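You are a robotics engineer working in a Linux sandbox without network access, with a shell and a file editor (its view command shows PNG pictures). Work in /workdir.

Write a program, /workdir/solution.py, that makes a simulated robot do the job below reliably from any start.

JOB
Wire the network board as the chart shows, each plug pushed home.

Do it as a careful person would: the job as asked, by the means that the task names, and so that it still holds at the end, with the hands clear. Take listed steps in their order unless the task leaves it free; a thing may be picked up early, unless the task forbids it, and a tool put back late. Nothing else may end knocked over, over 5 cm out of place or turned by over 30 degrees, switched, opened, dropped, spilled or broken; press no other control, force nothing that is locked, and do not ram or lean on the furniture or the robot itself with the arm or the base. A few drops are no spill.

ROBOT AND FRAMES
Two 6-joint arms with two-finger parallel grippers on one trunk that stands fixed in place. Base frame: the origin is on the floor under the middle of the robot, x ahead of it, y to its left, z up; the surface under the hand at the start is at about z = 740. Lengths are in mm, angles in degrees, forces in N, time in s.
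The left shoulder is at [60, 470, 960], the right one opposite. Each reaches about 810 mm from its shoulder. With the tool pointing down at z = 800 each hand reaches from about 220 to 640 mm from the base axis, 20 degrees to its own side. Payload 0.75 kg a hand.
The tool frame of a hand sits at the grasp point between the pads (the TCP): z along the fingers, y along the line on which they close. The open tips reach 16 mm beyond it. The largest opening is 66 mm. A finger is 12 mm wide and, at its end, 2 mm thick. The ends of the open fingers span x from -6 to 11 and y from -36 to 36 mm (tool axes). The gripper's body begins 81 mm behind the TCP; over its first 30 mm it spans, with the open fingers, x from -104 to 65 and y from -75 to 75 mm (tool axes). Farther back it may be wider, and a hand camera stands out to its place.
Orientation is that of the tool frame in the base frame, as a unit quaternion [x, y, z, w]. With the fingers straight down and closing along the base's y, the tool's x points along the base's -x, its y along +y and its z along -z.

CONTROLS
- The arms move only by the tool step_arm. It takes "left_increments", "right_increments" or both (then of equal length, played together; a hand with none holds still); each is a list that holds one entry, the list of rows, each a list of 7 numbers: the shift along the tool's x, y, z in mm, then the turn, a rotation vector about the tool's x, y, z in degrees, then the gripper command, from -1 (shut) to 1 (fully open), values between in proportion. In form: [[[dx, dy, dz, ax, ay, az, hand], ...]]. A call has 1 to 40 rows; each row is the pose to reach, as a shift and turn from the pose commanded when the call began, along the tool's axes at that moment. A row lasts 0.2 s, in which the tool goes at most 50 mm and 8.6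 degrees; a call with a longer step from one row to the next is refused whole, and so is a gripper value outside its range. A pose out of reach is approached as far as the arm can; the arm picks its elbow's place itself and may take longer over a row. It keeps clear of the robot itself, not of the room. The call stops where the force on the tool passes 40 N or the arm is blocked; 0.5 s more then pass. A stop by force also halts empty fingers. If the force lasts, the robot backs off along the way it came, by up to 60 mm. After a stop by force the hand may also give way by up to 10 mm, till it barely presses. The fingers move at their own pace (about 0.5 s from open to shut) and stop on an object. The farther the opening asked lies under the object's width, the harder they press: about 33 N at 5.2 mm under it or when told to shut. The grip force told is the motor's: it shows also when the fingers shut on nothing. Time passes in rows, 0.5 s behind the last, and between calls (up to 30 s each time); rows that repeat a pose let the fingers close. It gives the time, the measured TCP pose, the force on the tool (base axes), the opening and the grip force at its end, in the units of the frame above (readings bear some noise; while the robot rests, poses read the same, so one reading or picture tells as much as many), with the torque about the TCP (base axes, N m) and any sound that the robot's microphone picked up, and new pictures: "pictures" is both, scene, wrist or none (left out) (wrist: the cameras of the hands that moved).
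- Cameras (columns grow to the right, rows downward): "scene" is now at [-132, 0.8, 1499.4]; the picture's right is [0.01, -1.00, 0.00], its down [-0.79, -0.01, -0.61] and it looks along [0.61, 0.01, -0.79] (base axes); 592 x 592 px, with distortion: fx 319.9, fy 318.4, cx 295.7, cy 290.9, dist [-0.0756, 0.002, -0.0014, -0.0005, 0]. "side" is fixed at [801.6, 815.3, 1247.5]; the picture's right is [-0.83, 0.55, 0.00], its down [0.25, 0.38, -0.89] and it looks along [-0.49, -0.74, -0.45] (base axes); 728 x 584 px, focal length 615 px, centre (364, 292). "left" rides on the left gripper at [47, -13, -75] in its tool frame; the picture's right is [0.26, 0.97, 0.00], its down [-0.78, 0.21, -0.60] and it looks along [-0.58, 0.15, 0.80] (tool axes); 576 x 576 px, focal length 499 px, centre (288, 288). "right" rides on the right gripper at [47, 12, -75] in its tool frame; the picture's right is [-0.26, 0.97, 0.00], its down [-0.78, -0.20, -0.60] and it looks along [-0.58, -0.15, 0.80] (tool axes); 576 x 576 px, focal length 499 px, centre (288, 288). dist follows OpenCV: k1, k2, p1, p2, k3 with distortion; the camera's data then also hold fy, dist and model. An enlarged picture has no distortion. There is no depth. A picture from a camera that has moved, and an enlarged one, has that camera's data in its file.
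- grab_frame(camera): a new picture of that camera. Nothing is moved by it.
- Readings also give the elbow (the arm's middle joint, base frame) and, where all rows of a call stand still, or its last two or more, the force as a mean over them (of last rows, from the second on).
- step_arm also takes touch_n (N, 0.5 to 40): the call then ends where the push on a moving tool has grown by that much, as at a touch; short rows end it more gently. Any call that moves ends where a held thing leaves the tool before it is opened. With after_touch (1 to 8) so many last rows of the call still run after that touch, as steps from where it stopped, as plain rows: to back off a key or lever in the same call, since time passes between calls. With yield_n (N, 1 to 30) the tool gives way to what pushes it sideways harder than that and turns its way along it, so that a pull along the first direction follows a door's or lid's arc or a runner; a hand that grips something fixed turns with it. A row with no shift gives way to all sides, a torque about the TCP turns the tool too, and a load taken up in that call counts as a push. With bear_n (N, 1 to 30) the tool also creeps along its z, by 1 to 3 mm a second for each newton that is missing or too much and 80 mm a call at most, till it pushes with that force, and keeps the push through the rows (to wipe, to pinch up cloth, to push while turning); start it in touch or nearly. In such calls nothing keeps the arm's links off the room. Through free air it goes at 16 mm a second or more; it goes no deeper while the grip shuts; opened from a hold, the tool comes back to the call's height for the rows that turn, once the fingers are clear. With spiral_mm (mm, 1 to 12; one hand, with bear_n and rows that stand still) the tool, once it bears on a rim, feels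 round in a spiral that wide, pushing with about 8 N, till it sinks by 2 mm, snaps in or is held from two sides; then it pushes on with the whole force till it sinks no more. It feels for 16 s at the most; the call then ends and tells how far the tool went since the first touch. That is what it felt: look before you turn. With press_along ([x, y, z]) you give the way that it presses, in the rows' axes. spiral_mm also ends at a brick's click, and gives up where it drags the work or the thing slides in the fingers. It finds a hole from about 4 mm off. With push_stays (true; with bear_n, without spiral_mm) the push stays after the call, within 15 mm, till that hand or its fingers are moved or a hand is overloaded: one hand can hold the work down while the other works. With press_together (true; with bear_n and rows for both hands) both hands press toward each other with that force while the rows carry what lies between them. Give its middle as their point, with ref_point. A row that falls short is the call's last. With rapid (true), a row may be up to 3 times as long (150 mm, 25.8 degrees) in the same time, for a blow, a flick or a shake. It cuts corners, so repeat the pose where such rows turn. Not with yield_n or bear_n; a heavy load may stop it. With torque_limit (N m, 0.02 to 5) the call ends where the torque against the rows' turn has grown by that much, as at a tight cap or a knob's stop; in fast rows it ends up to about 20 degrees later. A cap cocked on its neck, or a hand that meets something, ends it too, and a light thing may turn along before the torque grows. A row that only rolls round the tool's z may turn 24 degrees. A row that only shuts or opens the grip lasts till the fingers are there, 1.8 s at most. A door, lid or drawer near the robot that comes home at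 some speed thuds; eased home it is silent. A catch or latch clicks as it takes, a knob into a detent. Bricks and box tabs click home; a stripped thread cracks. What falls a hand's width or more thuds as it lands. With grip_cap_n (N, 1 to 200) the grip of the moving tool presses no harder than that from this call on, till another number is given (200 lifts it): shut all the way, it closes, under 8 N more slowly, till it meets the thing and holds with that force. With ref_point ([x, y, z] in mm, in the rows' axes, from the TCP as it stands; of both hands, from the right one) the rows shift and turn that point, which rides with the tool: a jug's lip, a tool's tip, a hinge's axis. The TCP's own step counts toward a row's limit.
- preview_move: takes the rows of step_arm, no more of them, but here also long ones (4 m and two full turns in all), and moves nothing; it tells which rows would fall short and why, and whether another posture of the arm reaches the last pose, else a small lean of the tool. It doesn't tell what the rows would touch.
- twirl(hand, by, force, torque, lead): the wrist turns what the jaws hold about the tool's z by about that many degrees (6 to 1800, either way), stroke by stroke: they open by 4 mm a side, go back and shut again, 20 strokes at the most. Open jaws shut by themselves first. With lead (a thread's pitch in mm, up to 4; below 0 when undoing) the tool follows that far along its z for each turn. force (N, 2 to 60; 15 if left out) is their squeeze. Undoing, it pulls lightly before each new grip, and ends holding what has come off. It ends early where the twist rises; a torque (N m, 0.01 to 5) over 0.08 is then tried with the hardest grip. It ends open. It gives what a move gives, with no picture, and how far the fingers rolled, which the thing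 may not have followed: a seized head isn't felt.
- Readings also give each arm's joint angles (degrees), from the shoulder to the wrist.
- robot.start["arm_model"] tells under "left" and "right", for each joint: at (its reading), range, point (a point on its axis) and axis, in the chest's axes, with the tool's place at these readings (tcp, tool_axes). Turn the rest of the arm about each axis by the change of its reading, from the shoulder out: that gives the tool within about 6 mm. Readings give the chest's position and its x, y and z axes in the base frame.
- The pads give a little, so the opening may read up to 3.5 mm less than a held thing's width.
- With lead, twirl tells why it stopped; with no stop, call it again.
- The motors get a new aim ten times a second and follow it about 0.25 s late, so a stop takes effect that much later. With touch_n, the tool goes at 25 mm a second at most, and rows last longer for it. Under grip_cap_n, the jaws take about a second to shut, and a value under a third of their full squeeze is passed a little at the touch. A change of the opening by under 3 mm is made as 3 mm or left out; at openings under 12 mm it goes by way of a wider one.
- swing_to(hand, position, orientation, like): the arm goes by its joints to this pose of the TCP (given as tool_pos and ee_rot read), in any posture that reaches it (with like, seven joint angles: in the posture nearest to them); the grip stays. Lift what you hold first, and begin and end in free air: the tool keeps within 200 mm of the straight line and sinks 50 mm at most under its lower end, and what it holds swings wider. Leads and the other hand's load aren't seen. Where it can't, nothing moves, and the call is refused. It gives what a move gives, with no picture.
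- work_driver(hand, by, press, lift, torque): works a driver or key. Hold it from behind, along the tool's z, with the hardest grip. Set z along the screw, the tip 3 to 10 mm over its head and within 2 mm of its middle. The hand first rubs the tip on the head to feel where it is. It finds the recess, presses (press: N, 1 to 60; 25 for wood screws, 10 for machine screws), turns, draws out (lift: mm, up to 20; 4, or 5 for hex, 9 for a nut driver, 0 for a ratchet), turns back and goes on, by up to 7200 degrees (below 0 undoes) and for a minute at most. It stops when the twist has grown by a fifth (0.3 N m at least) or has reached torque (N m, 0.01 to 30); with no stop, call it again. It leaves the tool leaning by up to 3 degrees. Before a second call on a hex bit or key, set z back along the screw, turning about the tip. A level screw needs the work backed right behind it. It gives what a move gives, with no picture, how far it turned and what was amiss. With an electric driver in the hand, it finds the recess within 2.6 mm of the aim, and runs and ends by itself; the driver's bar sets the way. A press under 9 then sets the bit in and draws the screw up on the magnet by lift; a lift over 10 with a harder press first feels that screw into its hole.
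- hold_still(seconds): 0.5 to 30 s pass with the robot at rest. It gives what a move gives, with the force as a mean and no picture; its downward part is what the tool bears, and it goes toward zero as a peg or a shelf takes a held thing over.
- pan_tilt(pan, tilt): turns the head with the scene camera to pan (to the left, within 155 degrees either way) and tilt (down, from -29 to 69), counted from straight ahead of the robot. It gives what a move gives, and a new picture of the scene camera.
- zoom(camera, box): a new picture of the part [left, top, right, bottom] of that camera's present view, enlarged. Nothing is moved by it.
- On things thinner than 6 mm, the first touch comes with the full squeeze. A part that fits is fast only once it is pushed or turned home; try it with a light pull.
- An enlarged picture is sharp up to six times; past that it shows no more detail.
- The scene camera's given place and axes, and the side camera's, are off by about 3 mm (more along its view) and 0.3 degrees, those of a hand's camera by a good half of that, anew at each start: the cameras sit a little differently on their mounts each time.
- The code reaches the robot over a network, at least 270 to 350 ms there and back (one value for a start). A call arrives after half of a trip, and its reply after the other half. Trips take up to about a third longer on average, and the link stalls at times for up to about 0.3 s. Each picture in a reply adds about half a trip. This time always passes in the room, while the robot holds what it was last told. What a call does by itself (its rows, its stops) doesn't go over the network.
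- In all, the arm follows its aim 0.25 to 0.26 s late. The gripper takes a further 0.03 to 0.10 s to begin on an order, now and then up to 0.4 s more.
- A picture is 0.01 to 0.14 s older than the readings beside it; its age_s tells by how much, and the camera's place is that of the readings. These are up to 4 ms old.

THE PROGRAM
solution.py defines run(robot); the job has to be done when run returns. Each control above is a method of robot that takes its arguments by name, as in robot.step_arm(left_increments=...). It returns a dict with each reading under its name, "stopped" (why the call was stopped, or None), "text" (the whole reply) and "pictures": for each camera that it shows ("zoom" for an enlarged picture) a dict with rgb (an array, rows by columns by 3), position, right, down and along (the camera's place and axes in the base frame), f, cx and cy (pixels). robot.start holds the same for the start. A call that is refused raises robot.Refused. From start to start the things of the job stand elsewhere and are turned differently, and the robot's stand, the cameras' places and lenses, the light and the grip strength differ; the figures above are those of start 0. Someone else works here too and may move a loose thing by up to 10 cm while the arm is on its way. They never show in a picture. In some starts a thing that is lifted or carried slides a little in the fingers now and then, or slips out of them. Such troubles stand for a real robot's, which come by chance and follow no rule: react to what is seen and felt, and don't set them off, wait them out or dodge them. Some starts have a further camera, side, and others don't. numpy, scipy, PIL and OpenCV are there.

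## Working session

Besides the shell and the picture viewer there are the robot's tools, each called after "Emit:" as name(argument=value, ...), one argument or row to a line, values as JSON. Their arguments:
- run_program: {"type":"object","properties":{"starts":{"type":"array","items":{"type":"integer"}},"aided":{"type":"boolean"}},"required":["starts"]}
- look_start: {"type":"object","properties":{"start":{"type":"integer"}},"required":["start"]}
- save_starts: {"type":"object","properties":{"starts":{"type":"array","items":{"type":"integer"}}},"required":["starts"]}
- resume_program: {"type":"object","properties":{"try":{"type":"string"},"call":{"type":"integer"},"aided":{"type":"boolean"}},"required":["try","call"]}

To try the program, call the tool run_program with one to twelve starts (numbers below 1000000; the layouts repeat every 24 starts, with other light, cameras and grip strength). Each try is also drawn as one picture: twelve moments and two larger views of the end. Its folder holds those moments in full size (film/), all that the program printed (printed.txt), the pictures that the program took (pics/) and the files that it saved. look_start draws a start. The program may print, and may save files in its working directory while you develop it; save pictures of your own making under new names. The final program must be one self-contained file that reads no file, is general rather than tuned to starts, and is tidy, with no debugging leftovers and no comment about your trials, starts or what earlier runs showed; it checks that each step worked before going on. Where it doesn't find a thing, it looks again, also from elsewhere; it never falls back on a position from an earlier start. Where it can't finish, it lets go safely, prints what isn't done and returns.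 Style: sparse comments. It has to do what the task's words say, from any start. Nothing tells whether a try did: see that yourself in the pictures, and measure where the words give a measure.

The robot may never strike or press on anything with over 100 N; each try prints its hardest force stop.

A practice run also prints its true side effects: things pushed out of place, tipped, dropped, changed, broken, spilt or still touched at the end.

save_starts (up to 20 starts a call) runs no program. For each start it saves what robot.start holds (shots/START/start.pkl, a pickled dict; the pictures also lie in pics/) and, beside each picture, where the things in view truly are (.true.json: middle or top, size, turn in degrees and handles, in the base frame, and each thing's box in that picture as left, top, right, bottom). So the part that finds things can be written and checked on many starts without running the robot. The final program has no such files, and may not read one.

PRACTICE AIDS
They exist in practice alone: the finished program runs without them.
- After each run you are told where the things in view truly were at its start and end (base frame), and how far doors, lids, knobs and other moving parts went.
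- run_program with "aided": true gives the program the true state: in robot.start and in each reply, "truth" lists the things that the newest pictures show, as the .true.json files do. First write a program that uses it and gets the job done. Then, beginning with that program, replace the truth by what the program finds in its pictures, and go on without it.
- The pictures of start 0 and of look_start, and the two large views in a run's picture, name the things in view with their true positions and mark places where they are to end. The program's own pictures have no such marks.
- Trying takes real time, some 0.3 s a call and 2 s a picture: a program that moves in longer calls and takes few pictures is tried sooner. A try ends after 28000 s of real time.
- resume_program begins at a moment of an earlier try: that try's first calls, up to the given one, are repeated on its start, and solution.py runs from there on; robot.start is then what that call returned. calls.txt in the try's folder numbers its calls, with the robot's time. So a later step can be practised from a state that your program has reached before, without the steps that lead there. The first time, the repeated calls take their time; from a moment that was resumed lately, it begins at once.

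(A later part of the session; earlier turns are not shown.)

```bash
cd /workdir && wc -l src/*.py && cat src/g_job.py
```

```text
  218 src/a_geom.py
  141 src/b_models.py
  320 src/c_arm.py
  115 src/d_plan.py
  412 src/e_skills.py
  324 src/f_survey.py
  409 src/g_job.py
 1939 total


# ---------------------------------------------------------------- the job

SOCKET_NAMES = ("modem 9 V", "modem LAN", "router WAN", "router 12 V", "router LAN 1", "router LAN 2",
                "battery 9 V", "battery 12 V", "battery 5 V", "drive LAN", "drive 5 V", "hub LAN")
# The wiring chart: each lead's colour with its left and right socket, and a rank that keeps loose plugs uncovered.
# The black lead nearest to the board makes way for the network leads: one end goes in, the other waits aside.
IN_THE_WAY = ("black", 8, 10)
WIRES = {IN_THE_WAY: 0, ("green", 5, 11): 30, ("yellow", 4, 9): 35, ("blue", 1, 2): 130,
         ("black", 3, 7): 190, ("black", 0, 6): 210}
LINKED_RANK, ASIDE_RANK = 80, 250
MIDDLE, ASIDE = patch(range(260, 480, 12), range(-330, 331, 15)), patch((440, 460), (-495, -510))
HEAD_ANGLES = ((0, 52), (0, 52), (5, 56), (-5, 47))
Step = namedtuple("Step", "cost wire name plug action")


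def is_left_hand(plug, lead):
    """Whether this is the left one of a lead's plugs, seen from their cable."""
    apart = lead[-1].middle - lead[0].middle
    ahead = lead[0].pose[:3, 0] + lead[-1].pose[:3, 0] if abs(apart[1]) < 150 else (1, 0, 0)
    return (np.cross(ahead, apart)[2] < 0) == (plug is lead[0])


def is_aside(plug):
    return norm(plug.middle[:2] - ASIDE[0, :2]) < 80


def opening_cost(plug, socket, lead, left, right):
    """How ill it suits to begin a lead with this plug and socket. The right-hand plug goes first, or the lead wraps
    round itself. A network lead that has to cross the table is made fast in its nearer socket before it does,
    by the plug that could otherwise slide over the table's edge."""
    left_hand = is_left_hand(plug, lead)
    if plug.shape is NETWORK and SOCKET_Y[right] < 0 and min(end.middle[1] for end in lead) > 0:
        return 10 * (left_hand != (plug.colour == "green")) + 40 * (socket == right)
    return 3 * (socket == left) + 7 * (left_hand != (socket == left))


def resting_place(chart, arm, grip, taker, yaw, tether, length=CABLE_LENGTH, spots=MIDDLE):
    """The tool's pose for laying a plug down clear of the leads, heading about yaw, well within the taker's reach."""
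    board = arm.rig.board
    poses = np.array([shift(x, y, TABLE_Z + 7) @ turn(z=yaw + more) for x, y, _ in spots for more in (-40, -20, 0, 20, 40)])
    at, ahead = poses[:, :3, 3], poses[:, :3, 0]
    room = ndimage.distance_transform_edt((chart.clutter < 0.5) & (chart.seen > 0.5)).astype(np.float32)
    room = np.min([on_map(room, at - back * ahead) for back in (-5, 12, 30)], 0)
    cost = (6 * ramp(room, 35, 5) + 8 * ramp(taker.spare(poses @ hold(POWER, 30)), 120, -120)
            + np.abs(wrap(heading(ahead.T) - yaw)) / 30 + 2 * ramp(carry(inverse(board), at)[:, 0], -130, -70))
    near_edge = ramp((at - 100 * ahead)[:, 0], 280, 180) + ramp(at[:, 0], 310, 260)
    if tether is None:
        cost += 3 * near_edge + 3 * ramp((at - 250 * ahead)[:, 0], 260, 140)
    else:
        cost += near_edge + 30 * ramp(norm((poses @ grip)[:, :3, 3] - tether.middle), length - 100, length + 50)
    tools = (poses @ grip)[np.argsort(cost)]
    for tool in tools[arm.spare(tools) > 15][:300]:
        if clearance(tool, PICK_OPENING, arm.rig) > 8 and is_handy(arm, tool):
            log('rest at', ypr(tool @ inverse(grip)))  #D
            return tool
    raise Setback("there is no place to lay the plug down")


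def drawing_place(arm, pose, grip, trailing, tether, length):
    """The tool's pose to which a cable, gripped at this pose, is drawn to bring the plug that trails into the open."""
    spots = carry(arm.rig.board @ shift(z=8), patch((-90, -115, -140), range(-400, 401, 20)))
    back = unit((pose[:3, 3] - spots) * (1, 1, 0))
    cost = np.abs((spots + trailing * back)[:, 0] - 330) + 0.1 * np.abs(spots[:, 1] - 150 * arm.outward)
    if tether is not None:
        cost += 5 * np.maximum(0, norm(spots - tether.middle) + 50 - length)
    for index in np.argsort(cost):
        tool = shift(*spots[index]) @ turn(z=heading(back[index])) @ grip
        if clearance(tool, PICK_OPENING, arm.rig) > 8 and is_handy(arm, tool):
            log('draw to', ypr(tool @ inverse(grip)), trailing, length)  #D
            return tool
    raise Setback("there is no place to draw the cable to")


def is_handy(arm, tool):
    return can_reach(arm, tool, shift(z=75) @ tool) and abs(arm.posture(tool)[4]) > STRAIGHT + 3


class Job:
    def __init__(self, robot):
        self.rig = Rig(robot)
        self.place = self.chart = self.wire = None
        self.leads, self.refuted, self.seated = [], [], {}
        self.entered, self.snapped, self.caught, self.ready = set(), set(), set(), set()
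        self.tries = Counter()

    def calibrate(self, arm):
        """Learns the camera's mount and the joints' offsets from three looks at the board."""
        rig, sound = self.rig, []
        arm.set_grip(66)
        for x, y, z, yaw, pitch in ((-100, 200, 110, 0, 25), (-100, 270, 110, -30, 25), (-70, 130, 80, 5, 35)):
            tool = rig.board @ shift(x, y * arm.outward, z) @ aim(yaw * arm.outward, pitch)
            if can_reach(arm, tool):
                arm.travel(tool, look=True, rest=1)
                if sound or arm.find_mount():
                    sound.append(rig.sight_board(arm, arm.view(rig.now["pictures"][arm.side]), 80).support() > 0.45)
        log('calibrate', arm.side, sound, arm.offsets, rig.state[12:])  #D
        park(arm)
        if sum(sound) < 2:
            raise Setback(f"the {arm.side} hand's camera does not see the board")
        self.ready.add(arm)

    def track_board(self, views):
        self.rig.filled = list(self.entered)
        place, support = find_board(views, self.rig.edges, *([] if self.place is None else [self.place]))
        log('board seen', place, support, self.rig.state[12:])  #D
        if support < 0.4:
            raise Setback("the board is not seen")
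        if self.place is None:
            self.rig.state[12:] = self.place = place
        elif (np.abs(place - self.place) > (3, 3, 0.5)).any():
            self.rig.state[12:] += place - self.place
            self.rig.cover[12:, 12:] += np.diag([9, 9, 0.3])
            self.place = place
        return board_pose(place)

    def hand_views(self):
        """Looks with the hands' cameras at the strip of table that the robot hides from its head."""
        views = []
        for arm in self.rig.arms:
            arm.set_grip(66)
            for y in (480, 310, 140):
                tool = shift(290, y * arm.outward, 920) @ aim(-105 * arm.outward, -10)
                if can_reach(arm, tool):
                    views.append(arm.travel(tool, look=True, rest=1))
            park(arm)
        return views

    def survey(self, attempt=0):
        """Finds the board, checks the seated plugs and pairs up the loose ones; later attempts look from elsewhere."""
        rig = self.rig
        views = scene_views(rig, *HEAD_ANGLES[attempt % len(HEAD_ANGLES)])
        board = self.track_board(views)
        proud = {socket: sticks_out(views, socket_pose(board, socket)) for socket in self.snapped}
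        for arm in rig.arms:
            if arm not in self.ready:
                self.calibrate(arm)
        for view in views:
            view.pose = shift(*rig.state[12:14] - self.place[:2]) @ view.pose
        ends = [Plug(colour, socket_pose(rig.board, socket), socket=socket)
                for colour, *sockets in WIRES for socket in sockets if socket in self.entered]
        close = self.hand_views() if attempt else []
        for view in views + close:
            for pose, blocks in ((shift(5), PLATE), (rig.board, BOARD_BLOCKS), (rig.board @ shift(25), BASKET)):
                hide_blocks(view, pose, blocks)
        self.chart = chart = Chart(views, close)
        self.seated = {plug.socket: plug for plug in ends if chart.shows_cable(plug)}
        log('proud', max(zip(proud.values(), proud), default=0))  #D
        if rig.pops and proud:
            self.snapped.remove(max(proud, key=lambda socket: proud[socket] if socket in self.seated else np.inf))
        rig.filled, rig.pops = list(self.seated), 0
        leads = []
        for colour in chart.layers:
            wires = [self.ends(wire) for wire in WIRES if wire[0] == colour]
            finished, begun = [ends for ends in wires if len(ends) == 2], [ends[0] for ends in wires if len(ends) == 1]
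            if len(finished) < len(wires):
                leads += find_leads(chart, colour, len(wires) - len(finished), finished, begun, self.leads, self.refuted)
        self.leads = leads
        debug_survey(self)  #D

    def ends(self, wire):
        return [self.seated[socket] for socket in wire[1:] if socket in self.seated]

    def open_wires(self):
        return [wire for wire in WIRES if not set(wire[1:]) <= self.snapped & set(self.seated)]

    def take(self, plug, arm, pitch, lean):
        crowded = self.chart.crowding(plug.pose @ shift(-13), plug.shape.height / 2 + 5).mean() > 0.12
        opening = PICK_OPENING if not crowded and abs(lean) < 10 else 15 if plug.shape is POWER else 23
        return pick(arm, plug.shape, self.chart.true_pose(plug), pitch, lean, opening)

    def is_under(self, lead):
        return any(len(self.chart.crossings(lead[0], colour)) for colour, *_ in self.open_wires())

    def wrapping_cost(self, plug, tether):
        """Linked leads come apart if the plug whose cable lies on top is lifted first; the other would add a turn."""
        cost = 0
        for other, *_ in self.leads if plug.shape is NETWORK else ():
            if (other.socket is None) == (tether is None):
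                under = plug.length_to(self.chart.crossings(plug, other.colour))
                over = plug.length_to(self.chart.crossings(other, plug.colour))
                cost = max(cost, 15 * (under < over) + 12 * (under < 130))
        return cost

    def free(self, plug, arm):
        """A loose network lead goes forward before it is turned, so that it stays on the table.
        One that lies under a finished lead is drawn out first, or it would wrap round that."""
        (x, y, _), lead = plug.middle, next(lead for lead in self.leads if plug in lead)
        if plug.shape is POWER or lead[0].socket is not None:
            return
        spots = [(max(x, foremost(self.rig)), y, TABLE_Z + 115)]
        covered = any(self.chart.meets(plug, wire[0]) for wire in WIRES if len(self.ends(wire)) == 2)
        safe = len(lead) == 2 and not self.is_under(lead) and min(carry(end.pose, (150, 0, 0))[0] for end in lead) > 270
        if covered and safe and arm is self.rig.left:
            spots[:0] = [(ahead, min(y + 140, 500), TABLE_Z + up) for up in (280, 240, 200) for ahead in (420, 470)]
        log('free', covered, safe, spots[:1])  #D
        hoist(arm, spots)

    def plug_in(self, plug, socket, mate, arm, pitches, pitch, lean):
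        load = self.take(plug, arm, pitch, lean)
        self.free(plug, arm)
        way, ahead = (np.sign(socket - mate), 345) if mate in self.seated else (1, foremost(self.rig))
        for _ in range(2):
            if plug.shape is NETWORK and not (load.upright and min(pitches) - 4 < load.pitch < max(pitches) + 4):
                load = regrip(load, pitches[0], way, ahead)
        if not load.upright:
            raise Setback("the plug could not be turned upright")
        self.push(socket, partial(insert, load, socket))
        plug.pose = socket_pose(self.rig.board, socket)

    def push(self, socket, action):
        """Runs an action that leaves a plug in the socket, and notes whether it was heard to snap home."""
        snaps = self.rig.snaps
        self.snapped.discard(socket)
        try:
            action()
            self.entered.add(socket)
        except Missing:
            self.entered.discard(socket)
            raise
        finally:
            if self.rig.snaps > snaps:
                self.snapped.add(socket)
                self.entered.add(socket)
                self.rig.snags = 0

    def tow(self, plug, arm, pitch, lean, behind, taker, tether, spots):
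        """Moves a plug, held by its body or just behind it, to where the arm that is to push it in can take it."""
        yaw = np.clip(plug.yaw, -70, 70) if taker is arm or plug.shape is NETWORK else 75 * taker.outward
        grip = shift(-behind) @ hold(plug.shape, pitch)
        tool = resting_place(self.chart, arm, shift(z=plug.shape.height / 2 - 7) @ grip, taker,
                             yaw if spots is MIDDLE else -25, tether, spots=spots)
        if behind:
            grasp(arm, plug.shape, self.chart.true_pose(plug), pitch, lean, 13, behind)
            lift_cable(arm)
        else:
            self.take(plug, arm, pitch, lean)
        self.free(plug, arm)
        put_down(arm, tool)
        plug.pose = tool @ inverse(grip)

    def drag(self, colour, course, taker, tether):
        """Draws a plug that cannot be gripped into the open by its cable; the course begins at that plug."""
        for index in range(2, len(course) - 15):
            yaw = heading(course[index - 1] - course[index + 1])
            pose = shift(*course[index], TABLE_Z + 7) @ turn(z=yaw)
            shown = on_map(self.chart.layers[colour], course[index - 1:index + 2]).min()
            if shown < 0.5 or self.chart.crowding(pose, 9).mean() > 0.05:
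                continue
            trailing, length = 25 + index * Trace.STEP, (len(course) - index) * Trace.STEP
            for arm, flip, pitch in product((taker, taker.other), (0, 180), (10, 30)):
                grip = aim(flip, pitch) @ inverse(FINGERTIP)
                tool = pose @ shift(z=-7) @ grip
                descent = [shift(z=up) @ tool for up in range(0, 101, 25)]
                if all(clearance(at, PICK_OPENING, self.rig) > 8 and can_reach(arm, at)
                       and abs(arm.posture(at)[4]) > STRAIGHT for at in descent):
                    if trailing > 90:
                        goal = drawing_place(arm, pose, grip, trailing, tether, length)
                    else:
                        yaw -= np.clip(yaw - np.clip(yaw, -70, 70), -90, 90)
                        goal = resting_place(self.chart, arm, shift(-trailing, 0, -4) @ grip, taker, yaw, tether, length)
                    take_cable(arm, colour, pose @ shift(z=-7), grip)
                    if tether and trailing > 90:
                        hoist(arm, [tether.middle + (back, 0, np.clip(length - 80, 60, 170)) for back in (-70, -120)])
                    return put_down(arm, goal)
        raise Setback("the cable offers no free place to grip")

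    def let_go(self):
        """Empties both hands, laying down a plug that is held, and takes them out of the way."""
        for arm in sorted(self.rig.arms, key=lambda arm: arm.load is not None):
            load, arm.load = arm.load, None
            if arm.holding and arm.pose[2, 3] > TABLE_Z + 30 and (load or arm.taken_at is not None):
                if load:
                    arm.glide(load.tool(load.pose @ shift(-20)), afresh=True)
                    grip = hold(load.shape, np.clip(load.pitch, -30, 45))
                    tool = resting_place(self.chart, arm, grip, arm, 70, next(iter(self.ends(self.wire)), None))
                else:
                    tool, arm.taken_at = shift(z=3) @ arm.taken_at, None
                put_down(arm, tool)
            if arm.grip == -1:
                arm.jaws(PICK_OPENING)
            if hands_apart(arm.pose, arm.other.pose) < 60:
                arm.glide(arm.pose @ shift(z=-60), pace=15, afresh=True)
            arm.taken_at = None
            park(arm)

    def crowding_cost(self, plug):
        return 20 * self.chart.crowding(plug.pose @ shift(-13), plug.shape.height / 2 + 6).mean()

    def tows(self, plug, detour, *goal):
        """The ways (cost, name, action) to lay this plug down elsewhere."""
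        by_body = "tow", 0, detour + self.crowding_cost(plug)
        beside_boot = np.sort(self.chart.crowding(plug.pose @ shift(-plug.shape.tail), 7))
        by_boot = "pull", plug.shape.tail - 10, 6 + beside_boot @ (25, 2.5)
        for arm, (name, behind, dear) in product(self.rig.arms, (by_body, by_boot)):
            for cost, *grip in grips(arm, plug.shape, plug.pose @ shift(-behind), TOW_PITCHES)[:1]:
                yield dear + cost / 4, name, partial(self.tow, plug, arm, *grip, behind, *goal)

    def moves(self, plug, socket, mate, tether):
        """The ways (cost, name, action) to bring this plug nearer to its socket."""
        pushers, moves = find_pushers(self.rig, socket), []
        if not pushers:
            return []
        taker, crowd = next(iter(pushers)), self.crowding_cost(plug)
        for arm, pitches in pushers.items():
            for cost, *grip in grips(arm, plug.shape, plug.pose, pitches if plug.shape is POWER else REGRIP_PITCHES)[:1]:
                moves.append((crowd + cost / 4 + (arm is not taker), f"plug in {arm.side}",
                              partial(self.plug_in, plug, socket, mate, arm, pitches, *grip)))
        detour = 6 if moves else 0
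        if plug.shape is NETWORK and tether is None and abs(SOCKET_Y[socket]) > abs(SOCKET_Y[mate]) and moves:
            return []  # the inner end goes first, or the cable would not reach to where the hands meet
        return (moves + list(self.tows(plug, detour, taker, tether, MIDDLE))
                + [(-6 if socket in self.caught else 9, "drag", partial(self.drag, plug.colour, plug.cable, taker, tether))])

    def rank(self, wire, leads):
        """A lead that is begun is finished first; but linked leads are both made fast before either crosses the table."""
        if not self.ends(wire):
            return -8 if wire == self.wire else WIRES[wire]
        if wire[0] != "black" and any(map(self.is_under, leads)):
            return LINKED_RANK - 5 * (wire == self.wire)
        return ASIDE_RANK if wire == IN_THE_WAY else -8

    def steps(self, wire):
        """All that could be done next for this wire."""
        colour, left, right = wire
        ends = self.ends(wire)
        tether = ends[0] if ends else None
        leads = [lead for lead in self.leads if lead[0].colour == colour and lead[0].socket == (tether and tether.socket)]
        rank = self.rank(wire, leads)
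        for end in ends:
            for arm, pitches in find_pushers(self.rig, end.socket).items() if end.socket not in self.snapped else ():
                name, action = (end.socket, f"push {arm.side}"), partial(push_again, arm, end.shape, end.socket, pitches[0])
                if self.tries[name] < 3:
                    yield Step(-14, wire, name, None, partial(self.push, end.socket, action))
        if len(ends) == 2:
            return
        if wire != IN_THE_WAY and not tether and self.ends(IN_THE_WAY):
            leads = [lead for lead in leads if not any(map(is_aside, lead))]
        farthest = max((plug.middle[0] for lead in leads if len(lead) == 2 for plug in lead), default=0)
        for lead in leads:
            base = rank + (abs(farthest - max(plug.middle[0] for plug in lead)) / 8 if farthest else 0)
            for plug, socket in product(lead, (left, right)):
                if plug is tether or socket in self.seated:
                    continue
                order = self.wrapping_cost(plug, tether) + (0 if tether else opening_cost(plug, socket, lead, left, right))
                moves = self.moves(plug, socket, left + right - socket, tether)
                if wire == IN_THE_WAY and not tether:
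                    if any(map(is_aside, lead)):
                        order = 40 * (socket == left or is_aside(plug))
                    else:
                        moves = [move for move in self.tows(plug, 0, self.rig.right, None, ASIDE) if self.rig.right in move[2].args[:2]]
                for cost, name, action in moves:
                    yield Step(base + order + cost, wire, (socket, name), plug, action)
            if lead == [tether]:
                socket = left + right - tether.socket
                for taker in list(find_pushers(self.rig, socket))[:1]:
                    action = partial(self.drag, colour, tether.cable[::-1], taker, tether)
                    yield Step(rank + 6, wire, (socket, "drag"), None, action)
        if self.tries[left, "look"] < 3:
            yield Step(rank + (18 if farthest else 3), wire, (left, "look"), None, None)

    def work(self):
        """Surveys the table and takes the cheapest step, over and over; what has been tried grows dearer."""
        attempt = 0
        for _ in range(70):
            step = None
            try:
                self.let_go()
                self.survey(attempt)
                if {4, 5, 9, 11} <= self.snapped or self.tries['all'] > 3 or REC.t > 1500: return  #D
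                steps = [step for wire in self.open_wires() for step in self.steps(wire)]
                if not steps:
                    return
                step = min(steps, key=lambda step: step.cost + 3.5 * self.tries[step.name])
                log('=====', *step.name, step.cost, self.tries[step.name], step.plug and ypr(step.plug.pose)[[0, 1, 3]].round(), step.action and [getattr(a, 'side', a) for a in step.action.args if isinstance(a, (int, Arm))])  #D
                self.wire = step.wire
                self.tries[step.name] += 1
                attempt = 0 if step.action else self.tries[step.name]
                if step.action:
                    self.caught.discard(step.name[0])
                    step.action()
                    self.tries[step.wire[1], "look"] = 0
                if attempt != 1:
                    self.refuted = []
            except Setback as setback:
                print(f"trying again: {setback}")
                if step is None:
                    attempt += 1
                elif isinstance(setback, Snag):
                    self.caught.add(step.name[0])
                    self.rig.left.load = self.rig.right.load = None
                elif isinstance(setback, Missing) and step.plug:
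                    self.refuted.append(step.plug)
                log('SETBACK', setback)  #D
                self.tries['all'] += 1  #D
                if self.tries['all'] > 9 or REC.t > 3300: return  #D


def run(robot):
    job = Job(robot)
    job.work()
    try:
        job.let_go()
    except Setback as setback:
        print(f"the hands could not be cleared: {setback}")
    for colour, left, right in job.open_wires():
        print(f"not done: the {colour} lead from {SOCKET_NAMES[left]} to {SOCKET_NAMES[right]}")
    print(f"{len(job.snapped & set(job.seated))} of {len(SOCKET_NAMES)} plugs are home")
```

```bash
cd /workdir && cat src/f_survey.py
```

```text
# ---------------------------------------------------------------- looking over the table

CABLE_LENGTH = 440
MAP_CORNER, MAP_SIZE = np.array([100, -650]), (620, 1300)  # the top view has one pixel to the millimetre
MAP_POINTS = np.dstack([np.indices(MAP_SIZE).transpose(1, 2, 0) + MAP_CORNER, np.full(MAP_SIZE, TABLE_Z + 6)])
WORKING_AREA = (np.abs(MAP_POINTS[..., :2]) < (580, 550)).all(2)


def mirrored(side):
    return np.float32(side + [(x, -y) for x, y in side[::-1]])


# How the plugs look in the top view, round the middle of the body.
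POWER_OUTLINE = mirrored([(20, 2.5), (13, 3), (12, 7), (-12, 7), (-13, 5.5), (-25, 3.2), (-70, 2.8)])
NETWORK_OUTLINE = mirrored([(15, 5), (12, 9.5), (-12, 9.5), (-15, 5.2), (-25, 3.5), (-70, 3.2)])


def scene_views(rig, pan, tilt):
    """Enlarged pictures of the head's camera that together show the table before the robot."""
    scene = View(rig.call("pan_tilt", pan=pan, tilt=tilt)["pictures"]["scene"])
    corners = [(x, y, z) for x, z in ((205, TABLE_Z), (670, TABLE_Z + 40)) for y in (-590, 590)]
    pixels = scene.project(corners)
    (left, top), (right, bottom) = np.clip([pixels.min(0), pixels.max(0)], 0, len(scene.rgb) - 1).astype(int).tolist()
    side = bottom - top
    lefts = np.linspace(left, right - side, int(np.ceil((right - left) / (side - 12)))).astype(int).tolist()
    return [View(rig.call("zoom", camera="scene", box=[x, top, x + side, bottom])["pictures"]["zoom"]) for x in lefts]


def fit_board(views, edges, place):
    fit = Fit(views, lambda *_: edges, lambda x: board_pose(place + x), [30, 30, 10], None, (12, 8, 6, 4, 3, 3))
    return place + fit.x, fit.support()


def find_board(views, board, *guesses):
    """Tries the board's edges at every place and heading; gives the best (x, y, heading) and its support."""
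    edges = board.only(slice(None, None, 3))
    spots = np.array([(x, y, 0) for x in range(360, 680, 7) for y in range(-200, 201, 7)])
    scores = {yaw: np.zeros(len(spots)) for yaw in range(-18, 19, 2)}
    for view in views:
        field = np.ascontiguousarray(gradients(view, 4).transpose(1, 2, 0))
        for yaw, score in scores.items():
            _, normal = edges.seen(view, inverse(view.pose) @ board_pose((510, 0, yaw)))
            (a, b), either = normal.T, edges.sign == 0
            weights = np.stack([edges.sign * a, edges.sign * b, either * (a * a - b * b), either * 2 * a * b], 1)
            for point, weight in zip(carry(board_pose((0, 0, yaw)), edges.points), weights):
                score += sample(field, view.project(spots + point)) @ weight
    best = sorted(scores, key=lambda yaw: -scores[yaw].max())[:3]
    places = [*guesses, *(np.r_[spots[scores[yaw].argmax(), :2], yaw] for yaw in best)]
    for _ in range(2):
        place, support = max((fit_board(views, board, place) for place in places), key=lambda fit: fit[1])
        places = place + [(0, 0, 0), (-6, 0, 0), (6, 0, 0), (0, 0, 1.5), (0, 0, -1.5)]
    return place, support


def sticks_out(views, socket):
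    """How unlike a plug's body the socket's mouth looks: a plug that is not home shows its nose there."""
    view = min(views, key=lambda view: norm(view.project(socket[:3, 3]) - len(view.rgb) / 2))
    mouth, body = (sample(view.rgb, view.project(carry(socket, patch((x - 1, x, x + 1), (-1, 0, 1))))) for x in (-1.5, -14))
    return norm(mouth.mean(0) - body.mean(0))


def top_view(views):
    """The table's colours, each from the view that has the spot nearest its middle, and whether any view shows it."""
    colours, best = np.ones(MAP_POINTS.shape, np.float32), np.zeros(MAP_SIZE, np.float32)
    for view in views:
        pixels = view.project(MAP_POINTS)
        inside = sample(cv2.distanceTransform(np.uint8(view.free), cv2.DIST_L1, 3), pixels)
        if inside.any():
            rgb = sample(view.rgb, pixels)
            colours[inside > best] = rgb[inside > best] / np.percentile(rgb[inside > 0], 65, axis=0)
            best = np.maximum(best, inside)
    return colours, best > 0


def ramp(values, low, high):
    return np.clip((values - low) / (high - low), 0, 1)


def patch(xs, ys):
    return np.array([(x, y, 0) for x in xs for y in ys], float)


def on_map(layer, points):
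    return sample(layer, (np.asarray(points)[..., :2] - MAP_CORNER)[..., ::-1])


def stroke(course, width):
    """A layer of the top view that marks a course."""
    pixels = np.int32(np.rint(np.asarray(course) - MAP_CORNER))[:, ::-1]
    return cv2.polylines(np.zeros(MAP_SIZE, np.float32), [np.ascontiguousarray(pixels)], False, 1, width)


def hide_blocks(view, pose, blocks):
    for block in blocks:
        corners = carry(pose, [(x, y, z) for x in block[:, 0] for y in block[:, 1] for z in block[:, 2]])
        outline = cv2.convexHull(np.float32(view.project(np.maximum(corners, (100, -900, TABLE_Z)))))
        view.hide(outline[:, 0])


class Chart:
    """A top view of the table: how much each spot looks like a lead of each colour, and which spots are seen."""

    def __init__(self, head_views, hand_views=()):
        self.eye = head_views[0].pose[:3, 3]
        (colours, shown), (close, shown_close) = top_view(head_views), top_view(hand_views)
        taken = shown_close & (cv2.erode(np.uint8(shown), np.ones((81, 1))) == 0) & (MAP_POINTS[..., 0] < 300)
        colours[taken], shown = close[taken], shown | taken
        self.colours = colours  #D
        table = cv2.resize(cv2.medianBlur(np.uint8(np.minimum(160 * colours[::4, ::4], 255)), 25), MAP_SIZE[::-1])
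        dim = np.uint8(~shown | (colours.max(2) < 0.42))
        self.seen = np.float32(shown & (cv2.dilate(cv2.erode(dim, np.ones((25, 25))), np.ones((29, 29))) == 0))
        red, green, blue = ratio = ((160 * colours + 4) / (np.float32(table) + 4)).transpose(2, 0, 1)
        scale = ratio.max(0) + 0.15
        self.layers = {"blue": ramp(np.minimum(blue - red, 2 * (blue - green)) / scale, 0.2, 0.4),
                       "yellow": ramp((np.minimum(red, green) - blue) / scale, 0.25, 0.45),
                       "green": ramp((green - np.maximum(red, blue)) / scale, 0.08, 0.18)}
        coloured = cv2.dilate(np.max(list(self.layers.values()), 0), np.ones((3, 3)))
        self.layers["black"] = ramp(ratio.max(0), 0.65, 0.42) * ramp((red - blue) / scale, 0.25, 0.1) * (1 - coloured)
        for layer in self.layers.values():
            layer *= self.seen
        self.clutter = np.maximum(coloured, self.layers["black"] * (1 - cv2.dilate(coloured, np.ones((15, 15)))))
        self.open = cv2.erode(self.seen, np.ones((71, 71)))

    def covered(self, colour):
        """Where a lead of this colour could lie without showing."""
        others = [layer for name, layer in self.layers.items() if name not in (colour, "black")]
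        return cv2.dilate(np.max(others + [1 - self.seen], 0), np.ones((3, 3)))

    def apparent(self, point):
        """Where a point above the table shows in the top view."""
        return (self.eye + (point - self.eye) * (MAP_POINTS[0, 0, 2] - self.eye[2]) / (point[2] - self.eye[2]))[:2]

    def true_pose(self, plug):
        """A network plug is found by its lit top, which shows beyond where the plug lies."""
        top = plug.middle + (0, 0, 5 * (plug.shape is NETWORK))
        return shift(*top[:2] - self.apparent(top)) @ plug.pose

    def crossings(self, plug, colour):
        """The points of the plug's cable that a network lead of this colour crosses over."""
        course = np.linspace(plug.cable[:-1], plug.cable[1:], 8, endpoint=False).reshape(-1, 2)
        points = course[on_map(self.layers[colour] - self.layers[plug.colour], course) > 0.5]
        return points if colour != "black" and len(points) > 3 else points[:0]

    def meets(self, plug, colour):
        """Whether a lead of this colour comes close to the plug's cable."""
        return (on_map(cv2.dilate(self.layers[colour] * self.clutter, np.ones((33, 33))), plug.cable) > 0.7).sum() > 1

    def shows_cable(self, plug):
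        """Whether the cable behind this plug shows, as far as it is not covered."""
        layer = cv2.dilate(np.maximum(self.layers[plug.colour], self.covered(plug.colour)), np.ones((11, 11)))
        return np.mean([on_map(layer, self.apparent(carry(plug.pose, (-back, 0, -2)))) for back in range(32, 52, 3)]) > 0.5

    def crowding(self, pose, inner):
        """How much lies where fingers would come down, on each side of a thing that reaches out to inner."""
        sides = np.outer((1, -1), np.arange(inner, inner + 9, 2))
        return np.array([on_map(self.clutter, carry(pose, patch(range(-9, 10, 3), side))).mean() for side in sides])


class Plug:
    """One end of a lead: loose on the table, or seated in a socket. `cable` is its cable's course in the top view."""

    def __init__(self, colour, pose, likeness=1.0, socket=None):
        self.colour, self.pose, self.likeness, self.socket = colour, pose, likeness, socket
        self.shape = POWER if colour == "black" else NETWORK
        self.cable = np.zeros((0, 2))

    @property
    def middle(self):
        return carry(self.pose, (-self.shape.body / 2, 0, 0))

    @property
    def yaw(self):
        return heading(self.pose[:3, 0])

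    def length_to(self, points):
        """How much of its cable lies before the first of these points."""
        return Trace.STEP * cKDTree(self.cable).query(points)[1].min() if len(points) and len(self.cable) else np.inf

    def matches(self, other):
        return norm(self.middle - other.middle) < 10 and abs(wrap(self.yaw - other.yaw)) < 25


def find_plugs(chart, colour, refuted):
    """What looks like a loose plug of this colour and has not proved to be none, likeliest first."""
    shape, outline = (POWER, POWER_OUTLINE) if colour == "black" else (NETWORK, NETWORK_OUTLINE)
    filled = cv2.morphologyEx(chart.layers[colour], cv2.MORPH_CLOSE, np.ones((3, 3)))
    spots = np.argwhere((cv2.blur(filled, (11, 11)) > 0.68) & WORKING_AREA) + MAP_CORNER
    maybe = np.maximum(filled, 0.4 * chart.covered(colour))
    points = patch(range(-46, 33, 2), range(-16, 17, 2))
    depth = np.array([cv2.pointPolygonTest(outline, point[:2].tolist(), True) for point in points])
    points, depth = points[depth > -8], depth[depth > -8]
    weights = np.clip(depth / 2, -0.6, 1) / np.clip(depth / 2, 0, 1).sum()
    yaws = np.arange(0, 360, 5)
    lopsided = weights[:, None] * (1 + 0.6 * np.outer(np.sign(points[:, 1]) * (depth < 0), (1, -1)))  # for a neighbour
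    scores = np.array([(on_map(maybe, spots[:, None] + carry(turn(z=yaw), points)[:, :2]) @ lopsided).max(1) for yaw in yaws])
    for plug in refuted:
        scores[np.ix_(abs(wrap(yaws - plug.yaw)) < 40, norm(spots - plug.middle[:2]) < 10)] = 0
    plugs = []
    while scores.size and scores.max() > 0.42:
        way, spot = np.unravel_index(scores.argmax(), scores.shape)
        pose = shift(*spots[spot], TABLE_Z + shape.height / 2) @ turn(z=yaws[way]) @ shift(shape.body / 2)
        runs_on = max(on_map(filled, carry(pose @ turn(z=yaw), patch(range(12, 40, 2), [side]))).mean()
                      for yaw in range(-30, 31, 6) for side in (-3, 0, 3))
        plugs.append(Plug(colour, pose, scores.max() - 0.25 * runs_on ** 2))
        scores[:, cKDTree(carry(pose, patch(range(-36, -3, 4), [0]))[:, :2]).query(spots)[0] < 9] = 0
    return sorted((plug for plug in plugs if plug.likeness > 0.35), key=lambda plug: -plug.likeness)


class Trace:
    """A beam search along everything that may be the cable behind a plug, favouring smooth courses."""
    STEP = 8

    def __init__(self, chart, plug, ridge, length=1.2 * CABLE_LENGTH):
        self.start, self.yaw = self.origin(chart, plug), plug.yaw
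        states = np.array([[*self.start, plug.yaw + 180, 0, 0, 0]])  # x, y, heading, bend, cost, parent
        self.steps = [states]
        for _ in range(int(length / self.STEP)):
            parent = np.arange(len(states)).repeat(9)
            x, y, yaw, bent, cost, _ = states[parent].T
            bend = 0.7 * bent + np.tile([-26, -15, -8, -3, 0, 3, 8, 15, 26], len(states))
            step = self.STEP * np.stack([np.cos(np.radians(yaw + bend)), np.sin(np.radians(yaw + bend))], 1)
            at = np.stack([x, y], 1) + step
            cost += 1.5 * (2 - on_map(ridge, at) - on_map(ridge, at - step / 2)) + (bend / 45) ** 2 + ((bend - bent) / 20) ** 2
            states = np.c_[at, yaw + bend, bend, cost, parent][np.argsort(cost)]
            hidden = on_map(chart.seen, states) < 0.5
            states = np.r_[self.thin(states[~hidden], (2.5, 2.5, 8))[:400], self.thin(states[hidden], (9, 9, 25))[:700]]
            self.steps.append(states)

    @staticmethod
    def origin(chart, plug):
        return chart.apparent(carry(plug.pose, (-plug.shape.tail, 0, 0)))

    @staticmethod
    def thin(states, cell):
        return states[np.sort(np.unique(np.rint(states[:, :3] / cell) @ (1e6, 1e3, 1), return_index=True)[1])]

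    def best(self, ending):
        """The cost and course of the best cable of about the right length; ending(states) rates where it ends."""
        costs = [states[:, 4] + ending(states) + ((count * self.STEP - CABLE_LENGTH) / 18) ** 2
                 for count, states in enumerate(self.steps)]
        last = int(np.argmin([cost.min() for cost in costs]))
        index, course = costs[last].argmin(), []
        for states in self.steps[last::-1]:
            course.append(states[index, :2])
            index = int(states[index, 5])
        return costs[last].min(), np.array(course[::-1])

    def arrival(self, states):
        return (norm(states[:, :2] - self.start) / 6) ** 2 + (wrap(states[:, 2] - self.yaw) / 25) ** 2


def shared_steps(course, other):
    """For how many steps two courses run together, beyond what a crossing accounts for."""
    between = np.r_[other, (other[1:] + other[:-1]) / 2]
    return max(0, (cKDTree(between).query(course)[0] < 3.5).sum() - 3) if len(course) and len(other) else 0


def best_choice(options, count, needed):
    """The cheapest set of at most count options (cost, plugs, course) that share no plug and hold the needed ones."""
    best = 1e3 * len(needed), []
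    for index, option in enumerate(options if count else []):
        cost, plugs, course = option
        rest = [(other_cost + 2 * shared_steps(course, other_course), others, other_course)
                for other_cost, others, other_course in options[index + 1:] if count > 1 and not set(others) & set(plugs)]
        more, chosen = best_choice(rest, count - 1, needed - set(plugs))
        if cost + more < best[0]:
            best = cost + more, [option] + chosen
    return best


def rate_leads(chart, plugs, ridge, earlier):
    """Every plug alone and every pair as (cost, plugs, course); the earlier leads weigh in."""
    traces = {plug: Trace(chart, plug, ridge) for plug in plugs}
    known = {plug: index for plug in plugs for index, lead in enumerate(earlier) if any(map(plug.matches, lead))}
    for index, plug in enumerate(plugs):
        untraced = 66 if plug.shape is POWER else 45
        in_the_open = chart.open * (30 - 25 * cv2.dilate(chart.covered(plug.colour), np.ones((31, 31))))
        cost, plug.cable = traces[plug].best(partial(on_map, in_the_open))
        yield np.clip(cost, 12, 30) - 60 * plug.likeness, [plug], plug.cable
        for other in [other for other in plugs[index + 1:] if other.socket is None]:
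            cost, course = traces[plug].best(traces[other].arrival)
            along, beside, _ = carry(inverse(plug.pose), other.pose[:3, 3])
            twins = abs(along) < 10 and abs(beside) < 52 and abs(wrap(plug.yaw - other.yaw)) < 18
            memory = 0 if {plug, other} - set(known) else -8 if known[plug] == known[other] else 25
            yield (min(cost, untraced) - 60 * (plug.likeness + other.likeness) - 6 * twins + memory,
                   [plug, other], course if cost < untraced else course[:0])


def find_leads(chart, colour, count, finished, seated, earlier, refuted):
    """Up to count unfinished leads of a colour, each as its one or two known plugs, a seated one first.
    The finished leads, then the clearest, claim their cable before the others are traced."""
    out_of_sight = ndimage.distance_transform_edt(1 - chart.seen) * np.where(MAP_POINTS[..., 0] < 300, 1, 4)
    unseen = (0.88 - 0.25 * chart.seen) * chart.covered(colour) * ramp(out_of_sight, 200, 30)
    ridge = np.float32(np.maximum(ramp(cv2.GaussianBlur(chart.layers[colour], (0, 0), 1.5), 0, 0.85), unseen))
    ends = seated + [plug for lead in finished for plug in lead]
    for plug in ends:
        ridge -= 4 * stroke([chart.apparent(plug.middle)] * 2, 26)
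    loose = [plug for plug in find_plugs(chart, colour, refuted)
             if all(norm(plug.middle[:2] - Trace.origin(chart, end)) > 16 for end in ends)]
    plugs, leads = seated + loose[:2 * count + 2], []

    def claim(course):
        ridge[...] *= 1 - 0.45 * stroke(course, 6) * chart.seen
        for plug in plugs:
            if plug.likeness < 0.65 and (norm(course - plug.middle[:2]) < 8).any():
                plug.likeness -= 0.25

    for one, other in finished:
        claim(Trace(chart, one, ridge).best(Trace(chart, other, ridge, 0).arrival)[1])
    while len(leads) < count:
        options = [option for option in rate_leads(chart, plugs, ridge, earlier) if option[0] < 0]
        chosen = best_choice(sorted(options, key=lambda option: option[0]), count - len(leads), set(seated) & set(plugs))[1]
        if not chosen:
            break
        _, lead, course = chosen[0]
        lead[0].cost = _ + 60 * sum(p.likeness for p in lead)  #D
        plugs = [plug for plug in plugs if plug not in lead]
        leads.append(lead)
        if len(course):
            lead[-1].cable, lead[0].cable = course[::-1], course
            claim(course)
    return leads
```

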